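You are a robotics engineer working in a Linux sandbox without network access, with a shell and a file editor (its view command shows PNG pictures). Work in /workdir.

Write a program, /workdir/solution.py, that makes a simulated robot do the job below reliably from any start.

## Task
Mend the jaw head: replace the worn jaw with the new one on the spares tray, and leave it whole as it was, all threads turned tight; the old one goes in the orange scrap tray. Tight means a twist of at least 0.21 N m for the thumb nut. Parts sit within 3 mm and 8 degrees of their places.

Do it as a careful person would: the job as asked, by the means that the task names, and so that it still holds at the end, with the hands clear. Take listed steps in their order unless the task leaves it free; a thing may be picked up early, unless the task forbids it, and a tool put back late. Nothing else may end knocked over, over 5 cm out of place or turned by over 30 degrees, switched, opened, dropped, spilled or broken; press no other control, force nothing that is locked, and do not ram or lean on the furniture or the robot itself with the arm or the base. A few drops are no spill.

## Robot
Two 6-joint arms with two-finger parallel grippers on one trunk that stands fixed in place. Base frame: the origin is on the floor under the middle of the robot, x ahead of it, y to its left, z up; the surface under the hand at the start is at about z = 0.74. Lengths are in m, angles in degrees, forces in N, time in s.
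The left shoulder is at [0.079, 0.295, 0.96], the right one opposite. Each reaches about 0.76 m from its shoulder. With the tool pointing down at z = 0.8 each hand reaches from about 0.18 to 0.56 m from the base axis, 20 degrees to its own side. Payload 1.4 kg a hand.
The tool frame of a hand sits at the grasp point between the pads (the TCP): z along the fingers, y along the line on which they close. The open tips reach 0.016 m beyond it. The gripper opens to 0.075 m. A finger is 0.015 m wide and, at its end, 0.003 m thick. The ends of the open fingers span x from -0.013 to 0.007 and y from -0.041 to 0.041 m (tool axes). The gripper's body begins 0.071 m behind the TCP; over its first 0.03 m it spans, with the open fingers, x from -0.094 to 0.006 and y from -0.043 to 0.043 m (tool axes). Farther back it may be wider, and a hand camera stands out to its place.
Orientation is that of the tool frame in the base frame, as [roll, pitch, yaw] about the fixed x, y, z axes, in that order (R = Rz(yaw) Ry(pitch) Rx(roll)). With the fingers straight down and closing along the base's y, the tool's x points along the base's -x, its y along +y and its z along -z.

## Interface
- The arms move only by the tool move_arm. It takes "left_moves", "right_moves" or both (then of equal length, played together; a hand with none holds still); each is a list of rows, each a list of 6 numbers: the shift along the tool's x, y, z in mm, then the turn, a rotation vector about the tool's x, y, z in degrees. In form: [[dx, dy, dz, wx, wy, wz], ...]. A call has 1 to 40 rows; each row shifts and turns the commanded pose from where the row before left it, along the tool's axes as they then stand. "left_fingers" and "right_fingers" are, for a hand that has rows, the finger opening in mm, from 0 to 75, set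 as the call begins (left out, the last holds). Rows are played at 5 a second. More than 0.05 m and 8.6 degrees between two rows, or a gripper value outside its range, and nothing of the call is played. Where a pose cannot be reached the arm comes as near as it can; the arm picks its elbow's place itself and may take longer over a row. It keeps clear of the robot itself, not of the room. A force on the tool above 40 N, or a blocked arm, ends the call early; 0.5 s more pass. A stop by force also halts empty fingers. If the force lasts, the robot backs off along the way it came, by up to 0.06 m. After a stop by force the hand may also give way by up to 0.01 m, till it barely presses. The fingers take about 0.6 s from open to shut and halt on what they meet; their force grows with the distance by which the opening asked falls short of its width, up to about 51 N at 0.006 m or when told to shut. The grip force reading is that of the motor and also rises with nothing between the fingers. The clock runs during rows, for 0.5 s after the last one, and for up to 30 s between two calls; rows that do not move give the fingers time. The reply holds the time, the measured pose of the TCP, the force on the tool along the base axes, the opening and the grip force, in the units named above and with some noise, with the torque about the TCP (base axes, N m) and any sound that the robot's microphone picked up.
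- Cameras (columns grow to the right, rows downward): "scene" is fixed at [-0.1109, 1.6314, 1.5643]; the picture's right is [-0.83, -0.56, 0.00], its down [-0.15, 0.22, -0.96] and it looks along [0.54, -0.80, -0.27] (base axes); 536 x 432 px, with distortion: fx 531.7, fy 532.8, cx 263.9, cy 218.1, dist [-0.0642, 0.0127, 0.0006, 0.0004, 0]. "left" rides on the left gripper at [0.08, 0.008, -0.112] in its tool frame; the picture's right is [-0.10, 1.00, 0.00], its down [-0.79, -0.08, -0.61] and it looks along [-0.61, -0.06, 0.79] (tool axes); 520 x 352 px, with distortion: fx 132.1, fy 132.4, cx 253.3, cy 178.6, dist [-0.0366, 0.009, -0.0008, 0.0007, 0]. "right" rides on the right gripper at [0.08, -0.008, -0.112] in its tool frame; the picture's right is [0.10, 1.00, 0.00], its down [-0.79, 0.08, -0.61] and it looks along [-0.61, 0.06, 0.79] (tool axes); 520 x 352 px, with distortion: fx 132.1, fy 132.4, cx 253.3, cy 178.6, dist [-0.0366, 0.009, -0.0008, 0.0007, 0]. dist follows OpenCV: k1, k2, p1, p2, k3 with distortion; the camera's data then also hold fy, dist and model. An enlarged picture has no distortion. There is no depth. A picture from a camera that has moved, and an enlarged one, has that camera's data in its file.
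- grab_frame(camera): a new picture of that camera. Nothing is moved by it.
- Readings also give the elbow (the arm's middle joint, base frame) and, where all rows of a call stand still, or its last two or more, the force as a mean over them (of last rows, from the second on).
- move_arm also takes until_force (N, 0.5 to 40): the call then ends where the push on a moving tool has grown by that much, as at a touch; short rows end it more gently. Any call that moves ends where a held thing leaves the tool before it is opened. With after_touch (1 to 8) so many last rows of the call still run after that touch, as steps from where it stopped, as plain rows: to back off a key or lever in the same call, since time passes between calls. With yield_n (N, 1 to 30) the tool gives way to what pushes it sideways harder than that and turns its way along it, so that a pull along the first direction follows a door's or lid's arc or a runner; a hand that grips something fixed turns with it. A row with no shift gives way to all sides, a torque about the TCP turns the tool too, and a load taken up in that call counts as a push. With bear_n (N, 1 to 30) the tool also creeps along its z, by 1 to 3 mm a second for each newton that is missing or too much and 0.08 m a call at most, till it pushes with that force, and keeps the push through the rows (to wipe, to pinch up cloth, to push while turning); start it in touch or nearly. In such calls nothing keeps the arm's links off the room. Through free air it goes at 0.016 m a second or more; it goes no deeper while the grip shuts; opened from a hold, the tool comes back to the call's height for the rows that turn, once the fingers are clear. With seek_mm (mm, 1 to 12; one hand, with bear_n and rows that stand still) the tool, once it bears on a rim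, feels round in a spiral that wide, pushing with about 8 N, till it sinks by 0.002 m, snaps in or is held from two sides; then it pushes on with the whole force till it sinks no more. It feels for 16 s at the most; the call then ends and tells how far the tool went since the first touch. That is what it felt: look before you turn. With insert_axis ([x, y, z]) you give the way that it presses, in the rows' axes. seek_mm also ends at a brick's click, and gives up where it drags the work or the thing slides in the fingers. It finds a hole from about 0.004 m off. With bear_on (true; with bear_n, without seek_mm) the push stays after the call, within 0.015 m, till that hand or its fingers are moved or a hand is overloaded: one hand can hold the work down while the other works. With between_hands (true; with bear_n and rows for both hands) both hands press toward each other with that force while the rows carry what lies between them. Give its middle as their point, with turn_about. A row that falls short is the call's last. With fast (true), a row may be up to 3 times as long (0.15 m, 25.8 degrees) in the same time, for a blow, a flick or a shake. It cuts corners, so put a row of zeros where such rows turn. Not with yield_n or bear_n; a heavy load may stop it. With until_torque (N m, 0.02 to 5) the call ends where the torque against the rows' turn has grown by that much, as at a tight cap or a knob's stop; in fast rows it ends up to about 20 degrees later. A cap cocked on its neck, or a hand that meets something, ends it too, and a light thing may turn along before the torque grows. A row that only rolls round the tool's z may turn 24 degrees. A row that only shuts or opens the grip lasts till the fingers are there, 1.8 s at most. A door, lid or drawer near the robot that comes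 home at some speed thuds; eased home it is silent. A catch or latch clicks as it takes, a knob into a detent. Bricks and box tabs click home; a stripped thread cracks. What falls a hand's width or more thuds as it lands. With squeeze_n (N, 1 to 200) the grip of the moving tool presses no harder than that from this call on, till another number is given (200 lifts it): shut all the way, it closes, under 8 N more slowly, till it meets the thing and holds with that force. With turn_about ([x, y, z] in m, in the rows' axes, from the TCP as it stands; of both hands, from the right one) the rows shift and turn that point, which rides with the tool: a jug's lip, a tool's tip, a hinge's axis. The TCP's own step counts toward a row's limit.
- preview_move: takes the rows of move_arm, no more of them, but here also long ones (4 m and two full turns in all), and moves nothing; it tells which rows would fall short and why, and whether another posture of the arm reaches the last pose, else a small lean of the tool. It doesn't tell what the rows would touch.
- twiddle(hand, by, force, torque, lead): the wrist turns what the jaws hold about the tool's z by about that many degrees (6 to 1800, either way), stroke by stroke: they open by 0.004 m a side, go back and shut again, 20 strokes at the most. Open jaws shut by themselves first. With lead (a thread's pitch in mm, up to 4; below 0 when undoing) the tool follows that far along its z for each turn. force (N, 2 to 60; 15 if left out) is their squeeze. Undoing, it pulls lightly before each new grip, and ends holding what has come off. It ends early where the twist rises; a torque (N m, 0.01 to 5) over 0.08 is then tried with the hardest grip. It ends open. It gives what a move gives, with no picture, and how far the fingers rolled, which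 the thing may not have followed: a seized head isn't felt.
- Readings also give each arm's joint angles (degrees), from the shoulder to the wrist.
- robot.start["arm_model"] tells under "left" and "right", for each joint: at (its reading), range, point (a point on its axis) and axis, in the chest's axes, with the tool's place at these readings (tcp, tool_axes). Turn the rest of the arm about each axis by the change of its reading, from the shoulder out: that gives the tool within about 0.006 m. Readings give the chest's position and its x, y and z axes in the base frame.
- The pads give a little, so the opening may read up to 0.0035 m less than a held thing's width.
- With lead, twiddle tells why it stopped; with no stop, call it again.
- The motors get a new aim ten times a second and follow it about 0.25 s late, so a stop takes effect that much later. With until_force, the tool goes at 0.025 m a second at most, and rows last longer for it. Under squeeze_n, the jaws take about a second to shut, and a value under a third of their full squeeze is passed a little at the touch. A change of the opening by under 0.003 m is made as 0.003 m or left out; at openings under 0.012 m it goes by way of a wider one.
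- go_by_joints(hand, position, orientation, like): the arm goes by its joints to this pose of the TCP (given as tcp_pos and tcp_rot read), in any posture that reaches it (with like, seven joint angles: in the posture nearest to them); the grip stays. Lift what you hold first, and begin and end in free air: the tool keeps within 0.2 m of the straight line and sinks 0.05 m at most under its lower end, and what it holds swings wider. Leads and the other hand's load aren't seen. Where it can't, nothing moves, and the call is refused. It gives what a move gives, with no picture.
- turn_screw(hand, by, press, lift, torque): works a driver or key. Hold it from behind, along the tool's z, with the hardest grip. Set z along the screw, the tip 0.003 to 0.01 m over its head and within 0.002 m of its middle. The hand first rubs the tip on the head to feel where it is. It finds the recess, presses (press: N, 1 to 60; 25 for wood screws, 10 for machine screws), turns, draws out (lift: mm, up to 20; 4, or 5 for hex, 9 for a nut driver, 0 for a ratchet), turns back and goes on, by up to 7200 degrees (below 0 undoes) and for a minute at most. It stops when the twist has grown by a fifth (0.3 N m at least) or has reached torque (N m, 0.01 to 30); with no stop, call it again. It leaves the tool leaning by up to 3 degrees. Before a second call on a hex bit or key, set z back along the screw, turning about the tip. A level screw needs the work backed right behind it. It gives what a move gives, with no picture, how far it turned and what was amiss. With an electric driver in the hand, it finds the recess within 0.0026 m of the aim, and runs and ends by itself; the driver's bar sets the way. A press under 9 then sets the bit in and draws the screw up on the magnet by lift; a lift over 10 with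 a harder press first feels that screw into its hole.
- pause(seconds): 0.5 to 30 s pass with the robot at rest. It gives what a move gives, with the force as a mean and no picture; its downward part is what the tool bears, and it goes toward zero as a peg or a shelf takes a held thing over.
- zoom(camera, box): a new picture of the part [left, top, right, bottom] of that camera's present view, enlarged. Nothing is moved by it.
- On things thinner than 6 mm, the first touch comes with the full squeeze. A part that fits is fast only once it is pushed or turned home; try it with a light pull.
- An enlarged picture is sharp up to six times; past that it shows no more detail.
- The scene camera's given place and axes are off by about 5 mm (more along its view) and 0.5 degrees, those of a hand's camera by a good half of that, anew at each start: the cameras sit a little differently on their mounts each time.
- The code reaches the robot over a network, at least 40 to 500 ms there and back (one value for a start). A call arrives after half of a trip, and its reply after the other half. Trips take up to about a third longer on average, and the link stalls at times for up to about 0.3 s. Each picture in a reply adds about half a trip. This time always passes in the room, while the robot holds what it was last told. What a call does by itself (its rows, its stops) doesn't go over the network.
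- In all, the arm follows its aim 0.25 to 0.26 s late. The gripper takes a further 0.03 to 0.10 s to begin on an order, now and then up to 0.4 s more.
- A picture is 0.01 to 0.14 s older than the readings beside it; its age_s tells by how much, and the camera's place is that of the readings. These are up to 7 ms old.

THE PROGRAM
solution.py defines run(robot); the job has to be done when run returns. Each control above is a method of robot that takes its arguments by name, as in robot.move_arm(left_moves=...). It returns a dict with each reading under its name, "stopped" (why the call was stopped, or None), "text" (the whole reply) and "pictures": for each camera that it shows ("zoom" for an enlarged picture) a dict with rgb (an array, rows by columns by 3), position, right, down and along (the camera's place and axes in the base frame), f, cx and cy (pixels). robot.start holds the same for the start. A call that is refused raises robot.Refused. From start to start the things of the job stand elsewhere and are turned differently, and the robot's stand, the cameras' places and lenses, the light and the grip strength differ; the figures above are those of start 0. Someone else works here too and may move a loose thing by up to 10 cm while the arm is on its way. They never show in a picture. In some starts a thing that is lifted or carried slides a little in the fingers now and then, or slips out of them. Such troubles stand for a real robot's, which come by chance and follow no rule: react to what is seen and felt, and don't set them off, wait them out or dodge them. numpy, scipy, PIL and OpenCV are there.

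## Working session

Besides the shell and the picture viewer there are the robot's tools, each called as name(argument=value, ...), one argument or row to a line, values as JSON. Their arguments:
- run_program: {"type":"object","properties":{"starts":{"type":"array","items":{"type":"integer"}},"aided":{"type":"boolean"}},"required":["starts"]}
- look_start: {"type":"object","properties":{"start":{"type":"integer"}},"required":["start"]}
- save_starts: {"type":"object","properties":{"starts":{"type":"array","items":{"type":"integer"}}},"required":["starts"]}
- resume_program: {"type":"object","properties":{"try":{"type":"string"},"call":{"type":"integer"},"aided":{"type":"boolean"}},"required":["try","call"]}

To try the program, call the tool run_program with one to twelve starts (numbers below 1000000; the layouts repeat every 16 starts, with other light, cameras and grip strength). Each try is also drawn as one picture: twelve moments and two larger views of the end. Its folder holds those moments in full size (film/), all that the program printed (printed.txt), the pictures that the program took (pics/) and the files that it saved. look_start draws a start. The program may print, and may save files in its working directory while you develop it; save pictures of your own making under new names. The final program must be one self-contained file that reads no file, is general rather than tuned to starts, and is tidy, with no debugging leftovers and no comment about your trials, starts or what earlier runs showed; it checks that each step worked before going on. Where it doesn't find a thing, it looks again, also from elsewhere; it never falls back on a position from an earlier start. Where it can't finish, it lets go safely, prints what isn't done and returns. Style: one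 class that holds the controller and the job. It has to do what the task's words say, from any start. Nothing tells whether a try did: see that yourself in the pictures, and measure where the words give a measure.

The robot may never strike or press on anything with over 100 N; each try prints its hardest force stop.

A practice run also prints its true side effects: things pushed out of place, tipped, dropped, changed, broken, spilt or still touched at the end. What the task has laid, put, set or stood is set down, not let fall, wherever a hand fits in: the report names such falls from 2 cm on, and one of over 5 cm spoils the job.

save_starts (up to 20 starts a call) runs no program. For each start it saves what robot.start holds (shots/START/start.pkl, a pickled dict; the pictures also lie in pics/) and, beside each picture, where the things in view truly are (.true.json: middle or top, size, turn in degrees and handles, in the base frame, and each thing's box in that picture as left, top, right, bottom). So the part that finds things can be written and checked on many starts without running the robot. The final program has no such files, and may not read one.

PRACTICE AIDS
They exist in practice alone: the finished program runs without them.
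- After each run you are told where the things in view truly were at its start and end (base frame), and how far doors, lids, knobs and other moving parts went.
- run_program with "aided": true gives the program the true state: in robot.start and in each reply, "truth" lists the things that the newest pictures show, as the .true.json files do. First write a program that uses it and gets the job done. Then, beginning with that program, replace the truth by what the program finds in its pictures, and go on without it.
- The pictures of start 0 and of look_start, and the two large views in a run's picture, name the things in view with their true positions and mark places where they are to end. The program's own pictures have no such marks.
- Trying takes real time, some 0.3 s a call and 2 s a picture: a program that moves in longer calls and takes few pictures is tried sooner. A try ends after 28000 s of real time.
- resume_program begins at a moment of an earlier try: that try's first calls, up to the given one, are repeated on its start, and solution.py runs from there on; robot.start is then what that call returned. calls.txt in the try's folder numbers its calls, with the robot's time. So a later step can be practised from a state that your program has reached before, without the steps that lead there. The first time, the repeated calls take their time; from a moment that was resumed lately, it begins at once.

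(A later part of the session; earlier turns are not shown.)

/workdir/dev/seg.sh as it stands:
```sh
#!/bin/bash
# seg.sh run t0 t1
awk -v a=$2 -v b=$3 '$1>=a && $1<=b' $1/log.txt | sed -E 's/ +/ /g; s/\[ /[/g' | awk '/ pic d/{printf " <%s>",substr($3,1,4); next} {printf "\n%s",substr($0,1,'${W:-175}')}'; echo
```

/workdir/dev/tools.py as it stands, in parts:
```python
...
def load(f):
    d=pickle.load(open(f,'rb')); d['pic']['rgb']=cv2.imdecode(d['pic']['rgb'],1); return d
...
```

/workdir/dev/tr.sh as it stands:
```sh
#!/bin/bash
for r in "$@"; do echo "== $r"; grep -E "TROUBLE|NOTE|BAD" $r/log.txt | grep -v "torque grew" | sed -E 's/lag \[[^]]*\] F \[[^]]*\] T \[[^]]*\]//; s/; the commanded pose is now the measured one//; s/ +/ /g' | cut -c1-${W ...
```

run_program(
  starts=[25,26,27,28,29,30,31,32,33,34,35,36],
  aided=true,
)

```text
start 25: the program ran to its end; ended at 1912 s after 796 calls; force stops 0; side effects: none; picture: runs/023_start25/film.png
truly, at the start (base frame, m): jaw middle [0.504, 0.151, 0.781], turned 135.0 degrees; jaw middle [0.452, -0.198, 0.765], turned -30.0 degrees; cam ring middle [0.508, 0.13, 0.812], turned -90.0 degrees; funnel bridge middle [0.525, 0.13, 0.82], turned -90.0 degrees; thumb nut middle [0.525, 0.2, 0.82], turned -90.0 degrees; thumb nut middle [0.525, 0.06, 0.82], turned -90.0 degrees; worn jaw middle [0.504, 0.109, 0.781], turned -135.0 degrees; orange scrap tray top [0.64, -0.17, 0.744], turned -90.0 degrees; spares tray middle [0.455, -0.2, 0.748], turned -120.0 degrees
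truly, at the end (base frame, m): jaw middle [0.546, 0.109, 0.781], turned -45.0 degrees; jaw middle [0.504, 0.152, 0.781], turned 135.0 degrees; jaw middle [0.504, 0.109, 0.781], turned -136.0 degrees; cam ring middle [0.508, 0.13, 0.812], turned -90.0 degrees; funnel bridge middle [0.525, 0.131, 0.82], turned -90.0 degrees; thumb nut middle [0.525, 0.2, 0.82], turned 8.0 degrees; thumb nut middle [0.525, 0.06, 0.82], turned 83.0 degrees; worn jaw middle [0.63, -0.17, 0.765], turned -166.0 degrees; orange scrap tray top [0.64, -0.17, 0.744], turned -90.0 degrees; spares tray middle [0.455, -0.2, 0.748], turned -120.0 degrees
The jaw head is mended.

start 26: the program ran to its end; ended at 1863 s after 735 calls; force stops 0; side effects: none; picture: runs/023_start26/film.png
truly, at the start (base frame, m): jaw middle [0.504, 0.151, 0.781], turned 135.0 degrees; jaw middle [0.444, -0.112, 0.765], turned -5.0 degrees; cam ring middle [0.508, 0.13, 0.812], turned -90.0 degrees; funnel bridge middle [0.525, 0.13, 0.82], turned -90.0 degrees; thumb nut middle [0.525, 0.2, 0.82], turned -90.0 degrees; thumb nut middle [0.525, 0.06, 0.82], turned -90.0 degrees; worn jaw middle [0.504, 0.109, 0.781], turned -135.0 degrees; orange scrap tray top [0.64, -0.17, 0.744], turned -90.0 degrees; spares tray middle [0.448, -0.112, 0.748], turned -95.0 degrees
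truly, at the end (base frame, m): jaw middle [0.546, 0.108, 0.781], turned -45.0 degrees; jaw middle [0.504, 0.151, 0.781], turned 135.0 degrees; jaw middle [0.504, 0.109, 0.781], turned -136.0 degrees; cam ring middle [0.509, 0.129, 0.812], turned -90.0 degrees; funnel bridge middle [0.525, 0.129, 0.82], turned -90.0 degrees; thumb nut middle [0.525, 0.2, 0.82], turned -42.0 degrees; thumb nut middle [0.525, 0.06, 0.82], turned -2.0 degrees; worn jaw middle [0.64, -0.167, 0.765], turned -167.0 degrees; orange scrap tray top [0.64, -0.17, 0.744], turned -90.0 degrees; spares tray middle [0.448, -0.112, 0.748], turned -95.0 degrees
The jaw head is mended.

start 27: the program ran to its end; ended at 1776 s after 735 calls; force stops 0; side effects: none; picture: runs/023_start27/film.png
truly, at the start (base frame, m): jaw middle [0.504, 0.201, 0.781], turned 135.0 degrees; jaw middle [0.491, -0.105, 0.765], turned 1.0 degrees; cam ring middle [0.508, 0.18, 0.812], turned -90.0 degrees; funnel bridge middle [0.525, 0.18, 0.82], turned -90.0 degrees; thumb nut middle [0.525, 0.25, 0.82], turned -90.0 degrees; orange scrap tray top [0.64, -0.12, 0.744], turned -90.0 degrees; spares tray middle [0.495, -0.105, 0.748], turned -89.0 degrees; scrap tray middle [0.64, -0.12, 0.755], turned -90.0 degrees
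truly, at the end (base frame, m): jaw middle [0.546, 0.158, 0.781], turned -45.0 degrees; jaw middle [0.504, 0.201, 0.781], turned 135.0 degrees; jaw middle [0.504, 0.159, 0.781], turned -136.0 degrees; cam ring middle [0.508, 0.18, 0.812], turned -90.0 degrees; funnel bridge middle [0.526, 0.18, 0.82], turned -90.0 degrees; thumb nut middle [0.525, 0.25, 0.82], turned -44.0 degrees; thumb nut middle [0.525, 0.11, 0.82], turned 79.0 degrees; worn jaw middle [0.642, -0.12, 0.765], turned -163.0 degrees; orange scrap tray top [0.64, -0.12, 0.744], turned -90.0 degrees; spares tray middle [0.495, -0.104, 0.748], turned -89.0 degrees
The jaw head is mended.

start 28: the program ran to its end; ended at 1958 s after 719 calls; force stops 0; side effects: none; picture: runs/023_start28/film.png
truly, at the start (base frame, m): jaw middle [0.413, -0.185, 0.765], turned 10.0 degrees; cam ring middle [0.508, 0.13, 0.812], turned -90.0 degrees; funnel bridge middle [0.525, 0.13, 0.82], turned -90.0 degrees; thumb nut middle [0.525, 0.2, 0.82], turned -90.0 degrees; thumb nut middle [0.525, 0.06, 0.82], turned -90.0 degrees; worn jaw middle [0.504, 0.109, 0.781], turned -135.0 degrees; orange scrap tray top [0.64, -0.17, 0.744], turned -90.0 degrees; spares tray middle [0.417, -0.184, 0.748], turned -80.0 degrees
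truly, at the end (base frame, m): jaw middle [0.546, 0.109, 0.781], turned -45.0 degrees; jaw middle [0.504, 0.151, 0.781], turned 135.0 degrees; jaw middle [0.504, 0.109, 0.781], turned -136.0 degrees; cam ring middle [0.509, 0.13, 0.812], turned -90.0 degrees; funnel bridge middle [0.526, 0.129, 0.82], turned -90.0 degrees; thumb nut middle [0.525, 0.2, 0.82], turned 5.0 degrees; thumb nut middle [0.525, 0.06, 0.82], turned 75.0 degrees; worn jaw middle [0.639, -0.172, 0.765], turned -167.0 degrees; orange scrap tray top [0.64, -0.17, 0.744], turned -90.0 degrees; spares tray middle [0.417, -0.184, 0.748], turned -80.0 degrees
The jaw head is mended.

start 29: the program ran to its end; ended at 2058 s after 801 calls; force stops 0; side effects: none; picture: runs/023_start29/film.png
truly, at the start (base frame, m): jaw middle [0.504, 0.151, 0.781], turned 135.0 degrees; jaw middle [0.448, -0.175, 0.765], turned -2.0 degrees; cam ring middle [0.508, 0.13, 0.812], turned -90.0 degrees; funnel bridge middle [0.525, 0.13, 0.82], turned -90.0 degrees; thumb nut middle [0.525, 0.2, 0.82], turned -90.0 degrees; thumb nut middle [0.525, 0.06, 0.82], turned -90.0 degrees; worn jaw middle [0.504, 0.109, 0.781], turned -135.0 degrees; orange scrap tray top [0.64, -0.17, 0.744], turned -90.0 degrees; spares tray middle [0.452, -0.175, 0.748], turned -92.0 degrees
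truly, at the end (base frame, m): jaw middle [0.546, 0.109, 0.781], turned -45.0 degrees; jaw middle [0.546, 0.151, 0.781], turned 45.0 degrees; jaw middle [0.504, 0.151, 0.781], turned 135.0 degrees; jaw middle [0.504, 0.109, 0.781], turned -135.0 degrees; cam ring middle [0.509, 0.13, 0.812], turned -89.0 degrees; funnel bridge middle [0.525, 0.13, 0.82], turned -91.0 degrees; thumb nut middle [0.525, 0.2, 0.82], turned 4.0 degrees; thumb nut middle [0.525, 0.06, 0.82], turned 75.0 degrees; worn jaw middle [0.64, -0.17, 0.765], turned -166.0 degrees; orange scrap tray top [0.64, -0.17, 0.744], turned -90.0 degrees; spares tray middle [0.452, -0.175, 0.748], turned -92.0 degrees
The jaw head is mended.

start 30: the program ran to its end; ended at 1989 s after 774 calls; force stops 0; side effects: none; picture: runs/023_start30/film.png
truly, at the start (base frame, m): jaw middle [0.504, 0.151, 0.781], turned 135.0 degrees; jaw middle [0.463, -0.069, 0.765], turned -5.0 degrees; cam ring middle [0.508, 0.13, 0.812], turned -90.0 degrees; funnel bridge middle [0.525, 0.13, 0.82], turned -90.0 degrees; thumb nut middle [0.525, 0.2, 0.82], turned -90.0 degrees; thumb nut middle [0.525, 0.06, 0.82], turned -90.0 degrees; worn jaw middle [0.504, 0.109, 0.781], turned -135.0 degrees; orange scrap tray top [0.64, -0.17, 0.744], turned -90.0 degrees; spares tray middle [0.466, -0.069, 0.748], turned -95.0 degrees
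truly, at the end (base frame, m): jaw middle [0.546, 0.109, 0.781], turned -45.0 degrees; jaw middle [0.504, 0.151, 0.781], turned 135.0 degrees; jaw middle [0.504, 0.109, 0.781], turned -136.0 degrees; cam ring middle [0.509, 0.129, 0.812], turned -90.0 degrees; funnel bridge middle [0.526, 0.129, 0.82], turned -90.0 degrees; thumb nut middle [0.525, 0.2, 0.82], turned 85.0 degrees; thumb nut middle [0.525, 0.06, 0.82], turned 1.0 degrees; worn jaw middle [0.648, -0.175, 0.765], turned -168.0 degrees; orange scrap tray top [0.64, -0.17, 0.744], turned -90.0 degrees; spares tray middle [0.466, -0.069, 0.748], turned -95.0 degrees
The jaw head is mended.

start 31: the program ran to its end; ended at 2155 s after 811 calls; force stops 0; side effects: none; picture: runs/023_start31/film.png
truly, at the start (base frame, m): jaw middle [0.504, 0.151, 0.781], turned 135.0 degrees; jaw middle [0.435, -0.19, 0.765], turned 38.0 degrees; cam ring middle [0.508, 0.13, 0.812], turned -90.0 degrees; funnel bridge middle [0.525, 0.13, 0.82], turned -90.0 degrees; thumb nut middle [0.525, 0.2, 0.82], turned -90.0 degrees; thumb nut middle [0.525, 0.06, 0.82], turned -90.0 degrees; worn jaw middle [0.504, 0.109, 0.781], turned -135.0 degrees; orange scrap tray top [0.64, -0.17, 0.744], turned -90.0 degrees; spares tray middle [0.438, -0.187, 0.748], turned -52.0 degrees; leaflet middle [0.756, 0.189, 0.873], turned -87.0 degrees
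truly, at the end (base frame, m): jaw middle [0.546, 0.109, 0.781], turned -45.0 degrees; jaw middle [0.546, 0.151, 0.781], turned 45.0 degrees; jaw middle [0.504, 0.151, 0.781], turned 135.0 degrees; jaw middle [0.504, 0.108, 0.781], turned -136.0 degrees; cam ring middle [0.508, 0.129, 0.812], turned -90.0 degrees; funnel bridge middle [0.526, 0.129, 0.82], turned -90.0 degrees; thumb nut middle [0.525, 0.2, 0.82], turned 11.0 degrees; thumb nut middle [0.525, 0.06, 0.82], turned 65.0 degrees; worn jaw middle [0.642, -0.172, 0.765], turned -167.0 degrees; orange scrap tray top [0.64, -0.17, 0.744], turned -90.0 degrees; spares tray middle [0.443, -0.178, 0.748], turned -49.0 degrees
The jaw head is mended.

start 32: the program ran to its end; ended at 1762 s after 685 calls; force stops 0; side effects: none; picture: runs/023_start32/film.png
truly, at the start (base frame, m): jaw middle [0.504, 0.201, 0.781], turned 135.0 degrees; jaw middle [0.466, -0.165, 0.765], turned -14.0 degrees; cam ring middle [0.508, 0.18, 0.812], turned -90.0 degrees; funnel bridge middle [0.525, 0.18, 0.82], turned -90.0 degrees; thumb nut middle [0.525, 0.25, 0.82], turned -90.0 degrees; thumb nut middle [0.525, 0.11, 0.82], turned -90.0 degrees; worn jaw middle [0.504, 0.159, 0.781], turned -135.0 degrees; spares tray middle [0.47, -0.166, 0.748], turned -104.0 degrees
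truly, at the end (base frame, m): jaw middle [0.546, 0.159, 0.781], turned -45.0 degrees; jaw middle [0.504, 0.201, 0.781], turned 135.0 degrees; jaw middle [0.504, 0.158, 0.781], turned -136.0 degrees; cam ring middle [0.509, 0.18, 0.812], turned -90.0 degrees; funnel bridge middle [0.526, 0.18, 0.82], turned -90.0 degrees; thumb nut middle [0.525, 0.25, 0.82], turned 10.0 degrees; thumb nut middle [0.525, 0.11, 0.82], turned -35.0 degrees; worn jaw middle [0.637, -0.123, 0.765], turned -140.0 degrees; orange scrap tray top [0.64, -0.12, 0.744], turned -90.0 degrees; spares tray middle [0.47, -0.166, 0.748], turned -104.0 degrees
The jaw head is mended.

start 33: the program ran to its end; ended at 1755 s after 696 calls; force stops 0; side effects: none; picture: runs/023_start33/film.png
truly, at the start (base frame, m): jaw middle [0.504, 0.151, 0.781], turned 135.0 degrees; jaw middle [0.41, -0.182, 0.765], turned 36.0 degrees; cam ring middle [0.508, 0.13, 0.812], turned -90.0 degrees; funnel bridge middle [0.525, 0.13, 0.82], turned -90.0 degrees; thumb nut middle [0.525, 0.2, 0.82], turned -90.0 degrees; thumb nut middle [0.525, 0.06, 0.82], turned -90.0 degrees; worn jaw middle [0.504, 0.109, 0.781], turned -135.0 degrees; orange scrap tray top [0.64, -0.17, 0.744], turned -90.0 degrees; spares tray middle [0.413, -0.18, 0.748], turned -54.0 degrees; leaflet middle [0.731, 0.171, 0.873], turned -83.0 degrees
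truly, at the end (base frame, m): jaw middle [0.546, 0.108, 0.781], turned -45.0 degrees; jaw middle [0.504, 0.151, 0.781], turned 135.0 degrees; jaw middle [0.504, 0.109, 0.781], turned -136.0 degrees; cam ring middle [0.508, 0.129, 0.812], turned -90.0 degrees; funnel bridge middle [0.526, 0.129, 0.82], turned -90.0 degrees; thumb nut middle [0.525, 0.2, 0.82], turned 7.0 degrees; thumb nut middle [0.525, 0.06, 0.82], turned 73.0 degrees; worn jaw middle [0.644, -0.175, 0.765], turned -169.0 degrees; orange scrap tray top [0.64, -0.17, 0.744], turned -90.0 degrees; spares tray middle [0.413, -0.18, 0.748], turned -54.0 degrees
The jaw head is mended.

start 34: the program ran to its end; ended at 2480 s after 860 calls; force stops 0; side effects: none; picture: runs/023_start34/film.png
truly, at the start (base frame, m): jaw middle [0.504, 0.151, 0.781], turned 135.0 degrees; jaw middle [0.489, -0.109, 0.765], turned -17.0 degrees; cam ring middle [0.508, 0.13, 0.812], turned -90.0 degrees; funnel bridge middle [0.525, 0.13, 0.82], turned -90.0 degrees; thumb nut middle [0.525, 0.2, 0.82], turned -90.0 degrees; thumb nut middle [0.525, 0.06, 0.82], turned -90.0 degrees; worn jaw middle [0.504, 0.109, 0.781], turned -135.0 degrees; orange scrap tray top [0.64, -0.17, 0.744], turned -90.0 degrees; spares tray middle [0.493, -0.11, 0.748], turned -107.0 degrees
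truly, at the end (base frame, m): jaw middle [0.546, 0.109, 0.781], turned -45.0 degrees; jaw middle [0.546, 0.151, 0.781], turned 45.0 degrees; jaw middle [0.504, 0.151, 0.781], turned 135.0 degrees; jaw middle [0.504, 0.109, 0.781], turned -136.0 degrees; cam ring middle [0.508, 0.13, 0.812], turned -89.0 degrees; funnel bridge middle [0.525, 0.129, 0.82], turned -90.0 degrees; thumb nut middle [0.525, 0.2, 0.82], turned -19.0 degrees; thumb nut middle [0.525, 0.06, 0.82], turned 57.0 degrees; worn jaw middle [0.637, -0.169, 0.765], turned -167.0 degrees; orange scrap tray top [0.64, -0.17, 0.744], turned -90.0 degrees; spares tray middle [0.493, -0.111, 0.748], turned -107.0 degrees
The jaw head is mended.

start 35: the program ran to its end; ended at 2003 s after 742 calls; force stops 0; side effects: none; picture: runs/023_start35/film.png
truly, at the start (base frame, m): jaw middle [0.285, -0.349, 0.765], turned -10.0 degrees; cam ring middle [0.522, -0.196, 0.812], turned -135.0 degrees; funnel bridge middle [0.534, -0.209, 0.82], turned -135.0 degrees; thumb nut middle [0.583, -0.159, 0.82], turned -135.0 degrees; thumb nut middle [0.484, -0.258, 0.82], turned -135.0 degrees; worn jaw middle [0.504, -0.209, 0.781], turned -180.0 degrees; orange scrap tray top [0.403, -0.502, 0.744], turned -135.0 degrees; spares tray middle [0.289, -0.35, 0.748], turned -100.0 degrees; scrap tray middle [0.403, -0.502, 0.755], turned -135.0 degrees
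truly, at the end (base frame, m): jaw middle [0.534, -0.239, 0.781], turned -90.0 degrees; jaw middle [0.534, -0.179, 0.781], turned 90.0 degrees; jaw middle [0.504, -0.209, 0.781], turned 180.0 degrees; cam ring middle [0.523, -0.197, 0.812], turned -135.0 degrees; funnel bridge middle [0.535, -0.208, 0.82], turned -135.0 degrees; thumb nut middle [0.583, -0.159, 0.82], turned -82.0 degrees; thumb nut middle [0.484, -0.258, 0.82], turned -3.0 degrees; worn jaw middle [0.405, -0.504, 0.765], turned 149.0 degrees; orange scrap tray top [0.403, -0.502, 0.744], turned -135.0 degrees; spares tray middle [0.289, -0.35, 0.748], turned -100.0 degrees; scrap tray middle [0.403, -0.502, 0.755], turned -135.0 degrees; leaflet middle [0.711, -0.357, 0.873], turned -127.0 degrees
The jaw head is mended.

start 36: the program ran to its end; ended at 1915 s after 734 calls; force stops 0; side effects: none; picture: runs/023_start36/film.png
truly, at the start (base frame, m): jaw middle [0.504, 0.251, 0.781], turned 135.0 degrees; jaw middle [0.477, -0.076, 0.765], turned -21.0 degrees; cam ring middle [0.508, 0.23, 0.812], turned -90.0 degrees; funnel bridge middle [0.525, 0.23, 0.82], turned -90.0 degrees; thumb nut middle [0.525, 0.3, 0.82], turned -90.0 degrees; thumb nut middle [0.525, 0.16, 0.82], turned -90.0 degrees; worn jaw middle [0.504, 0.209, 0.781], turned -135.0 degrees; orange scrap tray top [0.64, -0.07, 0.744], turned -90.0 degrees; spares tray middle [0.481, -0.077, 0.748], turned -111.0 degrees; scrap tray middle [0.64, -0.07, 0.755], turned -90.0 degrees
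truly, at the end (base frame, m): jaw middle [0.546, 0.208, 0.781], turned -45.0 degrees; jaw middle [0.504, 0.251, 0.781], turned 135.0 degrees; jaw middle [0.505, 0.209, 0.781], turned -135.0 degrees; cam ring middle [0.509, 0.23, 0.812], turned -89.0 degrees; funnel bridge middle [0.526, 0.231, 0.82], turned -90.0 degrees; thumb nut middle [0.525, 0.3, 0.82], turned 6.0 degrees; thumb nut middle [0.525, 0.16, 0.82], turned -30.0 degrees; worn jaw middle [0.643, -0.078, 0.765], turned -157.0 degrees; orange scrap tray top [0.64, -0.07, 0.744], turned -90.0 degrees; spares tray middle [0.481, -0.078, 0.748], turned -111.0 degrees
The jaw head is mended.
```

```bash
cd /workdir; cp dev/job.py dev/job_023.py; W=130 bash dev/tr.sh runs/023_* 2>&1 | head -70
```

```text
== runs/023_start25
== runs/023_start26
== runs/023_start27
== runs/023_start28
== runs/023_start29
 913.5 NOTE tool [-115.94 -101.96 140.89] gap 0.0 38.9 heard: thud stopped in row 13 (left hand): the held thing left the tool
 913.5 TROUBLE the new jaw slipped out of the fingers
 949.0 TROUBLE the new jaw is not where it was
1066.4 TROUBLE crash ^^^^^^^^^^^^^^^^^^^^^^^^^^^^^^^^^^^^^^^^^^^^^^^^^^^^^^^^^^^
1066.4 TROUBLE row 17 steps farther than a row can; nothing moved
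1073.7 TROUBLE crash ^^^^^^^^^^^^^^^^^^^^^^^^^^^^^^^^^^^^^^^^^^^^^^^^^^^^^^^^^^^^
1073.7 TROUBLE row 7 steps farther than a row can; nothing moved
1079.0 TROUBLE crash ^^^^^^^^^^^^^^^^^^^^^^^^^^^^^^^^^^^^^^^^^^^^^^^^^^^^^^^^^^^^
1079.0 TROUBLE row 7 steps farther than a row can; nothing moved
1084.3 TROUBLE crash ^^^^^^^^^^^^^^^^^^^^^^^^^^^^^^^^^^^^^^^^^^^^^^^^^^^^^^^^^^^^
1084.3 TROUBLE row 7 steps farther than a row can; nothing moved
== runs/023_start30
== runs/023_start31
 887.1 NOTE tool [-106.74 -291.4 137.91] gap 0.0 41.2 heard: thud stopped in row 9 (right hand): the held thing left the tool
 887.1 TROUBLE the new jaw slipped out of the fingers
1028.0 NOTE tool [-160.7 -133.35 104.6 ] gap 0.0 41.5 stopped in row 4 (left hand): the held thing left the tool
1028.0 TROUBLE the new jaw slipped out of the fingers
== runs/023_start32
== runs/023_start33
== runs/023_start34
1058.3 NOTE tool [-177.19 -137.68 113.53] gap 0.0 39.7 stopped in row 5 (left hand): the held thing left the tool
1058.3 TROUBLE the new jaw slipped out of the fingers
1932.9 NOTE tool [ 0.42 180.08 105.46] gap 0.0 39.5 stopped in row 5 (left hand): the held thing left the tool
1932.9 TROUBLE the thumb nut 2 slipped out of the fingers
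1979.6 NOTE tool [ -0.72 163.05 135.04] gap 0.0 39.9 heard: thud stopped in row 9 (left hand): the held thing left the tool
1979.6 TROUBLE the thumb nut 2 slipped out of the fingers
== runs/023_start35
== runs/023_start36
```

```bash
cd /workdir && bash dev/seg.sh runs/023_start29 913 1130 | grep -vE "patch|rough|CHECKP" | cut -c1-210 | head -48; grep -A14 "1066.4 TROUBLE crash" runs/023_start29/log.txt | cut -c1-160
```

```text
 913.5 NOTE tool [-115.94 -101.96 140.89] lag [4.91 -4.08 7.1 -1.12 -1.36 -0.01] F [1.1, -1.3, -0.2] T [-0.01, 0.02, 0.0] gap 0.0 38.9 heard: thud stopped in row 13 (left hand
 913.5 TROUBLE the new jaw slipped out of the fingers
 925.4 found new jaw [(0.97, 103, array([-177., -149., 9.]), 91), (0.74, 113, array([-177., -150., 8.]), 90)] level [(0.44, 114), (0.74, 113), (0.97, 103), (0.6, 105), (0.6, 8 <d076>
 940.8 confirm [(0.95, 115), (0.91, 97)] [-161.84 -138.29 8.94 -48.78 -94.62 96.19] <d077>
 940.8 plan new jaw left -90.0 -45.0 [-151.44 316.21 1.05 -3.17 6.81 -129.86] False
 949.0 measure new jaw 0.09 105 [-1.62 4.36 12.42 -0. 1.96 -0.09] at [-170.82 -147.07 4.7 -50.07 -93.32 94.78] <d078>
 949.0 TROUBLE the new jaw is not where it was
 963.0 found new jaw [(0.97, 100, array([-242., -199., 11.]), 89), (0.82, 115, array([-242., -201., 9.]), 89)] level [(0.54, 115), (0.82, 115), (0.97, 100), (0.48, 103), (0.51 <d081>
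 976.7 confirm [(0.96, 115), (0.88, 100)] [-226.85 -190.69 9.85 -48.87 -93.45 96.03] <d082>
 976.7 plan new jaw left 90.0 110.0 [-150. 78. 10. -0. -127.28 127.28] False
 986.1 measure new jaw 0.83 76 [2.78 -2.41 1.58 -0.87 -0.23 -0.02] at [-229.74 -189.29 12.25 -49.11 -94.45 95.58] <d083>
 991.9 measure new jaw 0.95 75 [-0. -0.67 -0.44 -0.65 0.12 -0.21] at [-229.39 -189.02 12.91 -49.31 -95.03 94.91] <d084>
 991.9 round tool [-246.15 -200.64 22.49] lag [0.51 -0.15 0.27 0.03 -0.1 -0.02] F [-0.3, -1.3, 0.4] T [0.03, -0.02, 0.05] gap 51.8 0.1
 996.8 lifted tool [-247.19 -199.03 37.5 ] lag [-0.03 0.6 -2.73 0.02 0.05 0.06] F [0.8, -0.3, -2.5] T [0.0, -0.03, 0.02] gap 33.6 50.2
1008.7 measure new jaw 0.93 61 [0.6 0.2 0.64 0.02 0. -0.18] at [-150.05 77.14 35.36 -0.17 127.05 -127.16] <d085>
1012.8 down tool [-149.43 57.36 19.54] lag [0.66 -0.62 7.58 -0.07 -0.09 -0.05] F [-0.8, -0.1, 5.6] T [0.19, 0.14, -0.02] gap 33.6 50.0
1027.9 found new jaw [(0.98, 101, array([-148., 60., 8.]), 90), (0.81, 113, array([-148., 60., 8.]), 90)] level [(0.44, 115), (0.81, 113), (0.98, 101), (0.46, 104), (0.68, 88) <d088>
1041.0 confirm [(0.92, 116), (0.82, 103)] [-146.44 78.59 7.41 0.93 127.18 -127.31] <d089>
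1041.0 plan new jaw right -90.0 -45.0 [-163.79 -136.44 1.05 -5.75 -2.09 39.96] False
1055.0 measure new jaw 0.96 105 [-0.38 -4.09 -2.42 0.31 -0.31 -0.13] at [-146.07 81.02 11.5 0.44 126.74 -127.57] <d090>
1060.9 measure new jaw 0.97 73 [0.47 -0.48 -0.16 -0.79 0.05 -0.25] at [-146.55 81.18 11.98 -0.21 -127.71 126.79] <d091>
1060.9 round tool [-147.48 51.48 18.79] lag [-0.2 -0.13 -0.41 0.04 -0.01 -0.05] F [-1.2, -2.0, 0.2] T [0.01, -0.02, 0.02] gap 51.8 0.1
1066.4 lifted tool [-150.12 50.06 30.15] lag [-1.25 -1.08 -6.12 -0.43 0.28 0.11] F [0.9, -0.4, -1.7] T [0.02, 0.0, 0.01] gap 33.6 49.2
1066.4 TROUBLE crash ^^^^^^^^^^^^^^^^^^^^^^^^^^^^^^^^^^^^^^^^^^^^^^^^^^^^^^^^^^^
1066.4 TROUBLE row 17 steps farther than a row can; nothing moved
1073.7 TROUBLE crash ^^^^^^^^^^^^^^^^^^^^^^^^^^^^^^^^^^^^^^^^^^^^^^^^^^^^^^^^^^^^
1073.7 TROUBLE row 7 steps farther than a row can; nothing moved
1079.0 TROUBLE crash ^^^^^^^^^^^^^^^^^^^^^^^^^^^^^^^^^^^^^^^^^^^^^^^^^^^^^^^^^^^^
1079.0 TROUBLE row 7 steps farther than a row can; nothing moved
1084.3 TROUBLE crash ^^^^^^^^^^^^^^^^^^^^^^^^^^^^^^^^^^^^^^^^^^^^^^^^^^^^^^^^^^^^
1084.3 TROUBLE row 7 steps farther than a row can; nothing moved
1099.7 measure new jaw 0.99 70 [1.48 -0.35 -0.38 -0.11 0.15 -0.24] at [-153.59 -136.28 25.8 -4.32 7.21 -120.28] <d092>
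1104.0 down tool [-154.17 -132.1 32.47] lag [0.72 0.09 9.05 -0.47 -0.39 -0.11] F [-1.5, 0.0, 2.1] T [0.03, 0.0, 0.04] gap 33.6 50.1
1121.4 found new jaw [(0.99, 106, array([-150., -136., 15.]), 0)] level [(0.99, 106), (0.33, 92), (0.42, 81), (0.53, 98), (0.64, 77)] <d095>
1066.4 TROUBLE crash ^^^^^^^^^^^^^^^^^^^^^^^^^^^^^^^^^^^^^^^^^^^^^^^^^^^^^^^^^^^
  File "solution.py", line 730, in move
    arrived = self.play(arm, path, fingers, **options)
  File "solution.py", line 688, in play
    self.reading = self.robot.move_arm(**{arm.side + '_moves': rows}, **options)
                   ~~~~~~~~~~~~~~~~~~~^^^^^^^^^^^^^^^^^^^^^^^^^^^^^^^^^^^^^^^^^^
  File "solution.py", line 1736, in f
    s.n += 1; r = a(**kw)
                  ~^^^^^^
    return self._answer()
           ~~~~~~~~~~~~^^
Refused: row 17 steps farther than a row can; nothing moved
```

```bash
cd /workdir && bash dev/seg.sh runs/023_start31 880 1030 | grep -vE "patch|rough|CHECKP" | cut -c1-190 | head -30; python3 - <<'E'
import pickle,glob
last=None
for f in sorted(glob.glob('/workdir/runs/023_start31/d*.pkl')):
    t=pickle.load(open(f,'rb'))['truth']
    s=[(x['centre'],x['yaw']) for x in t if x['name']=='spares tray']
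    if s and s!=last: print(f[-30:],s); last=s
E
```

```text
 884.6 lifted tool [-98.19 -321.99 47.65] lag [-0.4 -0.21 -2.57 -0.15 0.37 0.04] F [-0.2, -0.4, -1.8] T [0.02, -0.01, 0.01] gap 19.5 53.8
 887.1 NOTE tool [-106.74 -291.4 137.91] lag [6.06 2.12 6.04 0.73 -1.46 -0. ] F [-0.4, 0.2, 0.0] T [-0.02, -0.03, -0.02] gap 0.0 41.2 heard: thud stopped in row 9 (right hand)
 887.1 TROUBLE the new jaw slipped out of the fingers
 899.6 found new jaw [(0.77, 111, array([-94., -270., 8.]), 90), (0.79, 101, array([-95., -270., 9.]), 90), (0.73, 124, array([-90., -267., 6.]), 95), (0.76, 107, array([-90., <d072>
 920.9 confirm [(0.91, 98), (0.82, 110), (0.69, 103), (0.69, 120)] [-97.07 -250.95 8.97 88.85 9.04 10.02] <d073>
 920.9 plan new jaw right 90.0 -45.0 [-166.63 -134.06 1.05 5.44 3.14 59.94] False
 930.4 measure new jaw 0.88 106 [-0.87 0.54 -0.11 -0.17 0.51 -0.78] at [-97.96 -251.02 9.5 88.57 10.02 9.82] <d074>
 936.3 measure new jaw 0.86 66 [-0.96 0.29 -3.37 1.01 0.84 -0. ] at [-99.64 -247.94 9.74 89.52 10.8 10.4 ] <d075>
 941.2 measure new jaw 0.89 70 [0.35 0.16 -0.5 0.34 -0.77 -0.02] at [-99.41 -247.38 9.9 89.9 10.25 9.75] <d076>
 941.2 round tool [-88.99 -284.32 16.49] lag [0.55 -0.18 -0.61 0.05 -0.1 0.08] F [0.9, 0.1, -0.3] T [0.04, 0.01, 0.0] gap 51.9 0.1
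 946.4 lifted tool [-91.4 -284.29 31.03] lag [-0.84 0.04 -3.06 -0.01 0.3 0.16] F [0.5, -0.4, -2.2] T [-0.03, 0.0, 0.01] gap 33.6 53.9
 957.0 measure new jaw 0.94 54 [0.69 -0.24 -1.08 0.06 1.32 -0.37] at [-167.04 -136.49 24.66 4.61 4.84 59.42] <d077>
 961.3 down tool [-167.46 -131.11 39.95] lag [1.65 1.54 7.27 0.03 -0.23 0.1 ] F [0.4, 0.4, 2.2] T [-0.04, 0.04, 0.0] gap 33.6 53.4
 977.9 found new jaw [(0.94, 127, array([-165., -132., 13.]), 1)] level [(0.94, 127), (0.42, 93), (0.37, 90), (0.44, 99), (0.64, 78)] <d080>
 991.2 confirm [(0.99, 115)] [-163.19 -132.09 -4.67 0.34 -0.3 59.81] <d081>
 991.2 plan new jaw left 180.0 20.0 [-21.21 -21.21 20. -0. -0. -135. ] True
1005.6 measure new jaw 0.87 97 [-3.3 -0.61 4.8 -0.09 -0.04 -0.44] at [-164.33 -135.28 0.1 0.27 -0.38 59.37] <d082>
1011.4 measure new jaw 0.89 107 [-0.56 0.42 0.5 -0.37 0.26 0.62] at [-164.98 -135.56 0.6 -0.21 -0.34 59.99] <d083>
1016.4 measure new jaw 0.88 94 [0.45 -0.16 0.5 0.25 -0.09 -0.58] at [-164.62 -135.25 1.1 0.07 -0.28 59.41] <d084>
1021.4 measure new jaw 0.88 97 [-0.3 0.11 -0.24 0. -0.02 0.06] at [-164.86 -135.45 0.86 0.08 -0.3 59.47] <d085>
1021.4 round tool [-161.5 -132.55 33.18] lag [0.88 -0.11 -0.41 -0.06 -0.17 -0. ] F [0.2, -0.7, 0.2] T [0.04, 0.01, 0.01] gap 37.8 0.2
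1026.5 lifted tool [-163.18 -131.3 46.39] lag [-0.84 0.56 -4.04 0.33 0.32 0.14] F [0.4, -0.1, -2.6] T [-0.01, -0.02, 0.01] gap 19.5 53.8
1028.0 NOTE tool [-160.7 -133.35 104.6 ] lag [0.19 -4.05 7.45 -0.98 -0.67 -0.06] F [0.3, 0.9, -0.9] T [-0.02, -0.01, 0.0] gap 0.0 41.5 stopped in row 4 (left hand): the held t
1028.0 TROUBLE the new jaw slipped out of the fingers
runs/023_start31/d001_find.pkl [([0.438, -0.187, 0.748], -52.0)]
runs/023_start31/d070_scan.pkl [([0.443, -0.179, 0.748], -49.0)]
s/023_start31/d077_new_jaw.pkl [([0.443, -0.178, 0.748], -49.0)]
```

```bash
cd /workdir && ls dev && wc -l dev/*.py solution.py
```

```text
again.py
ba.py
base.py
bias.py
build.py
dbg.py
dig.sh
ed.py
fallsim.py
fing.py
fit_fingers.py
fit_open.py
fit_open2.py
full.py
gen.py
gen_test.py
geo.py
job.py
job_013.py
job_018.py
job_019.py
job_023.py
job_old.py
kin.py
lus.py
parts.py
parts_013.py
parts_019.py
plansim.py
seg.sh
settle_stats.py
sheet.py
tools.py
tr.sh
trunk.py
vis.py
vis_013.py
vis_019.py
x1.py
x10.py
x11.py
x2.py
x3.py
x4.py
x5.py
x6.py
x7.py
x8.py
x9.py
     4 dev/again.py
    40 dev/ba.py
    58 dev/base.py
    24 dev/bias.py
     8 dev/build.py
    69 dev/dbg.py
    10 dev/ed.py
    16 dev/fallsim.py
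    12 dev/fing.py
    31 dev/fit_fingers.py
    36 dev/fit_open.py
    34 dev/fit_open2.py
     3 dev/full.py
    33 dev/gen.py
    24 dev/gen_test.py
    33 dev/geo.py
  1182 dev/job.py
   947 dev/job_013.py
  1090 dev/job_018.py
  1111 dev/job_019.py
  1182 dev/job_023.py
   473 dev/job_old.py
    27 dev/kin.py
    13 dev/lus.py
   152 dev/parts.py
    89 dev/parts_013.py
   133 dev/parts_019.py
    45 dev/plansim.py
     6 dev/settle_stats.py
    11 dev/sheet.py
    27 dev/tools.py
    20 dev/trunk.py
   393 dev/vis.py
   357 dev/vis_013.py
   383 dev/vis_019.py
    27 dev/x1.py
     6 dev/x10.py
     7 dev/x11.py
    23 dev/x2.py
    18 dev/x3.py
    36 dev/x4.py
    17 dev/x5.py
    16 dev/x6.py
    15 dev/x7.py
    11 dev/x8.py
    28 dev/x9.py
  1801 solution.py
 10081 total
```

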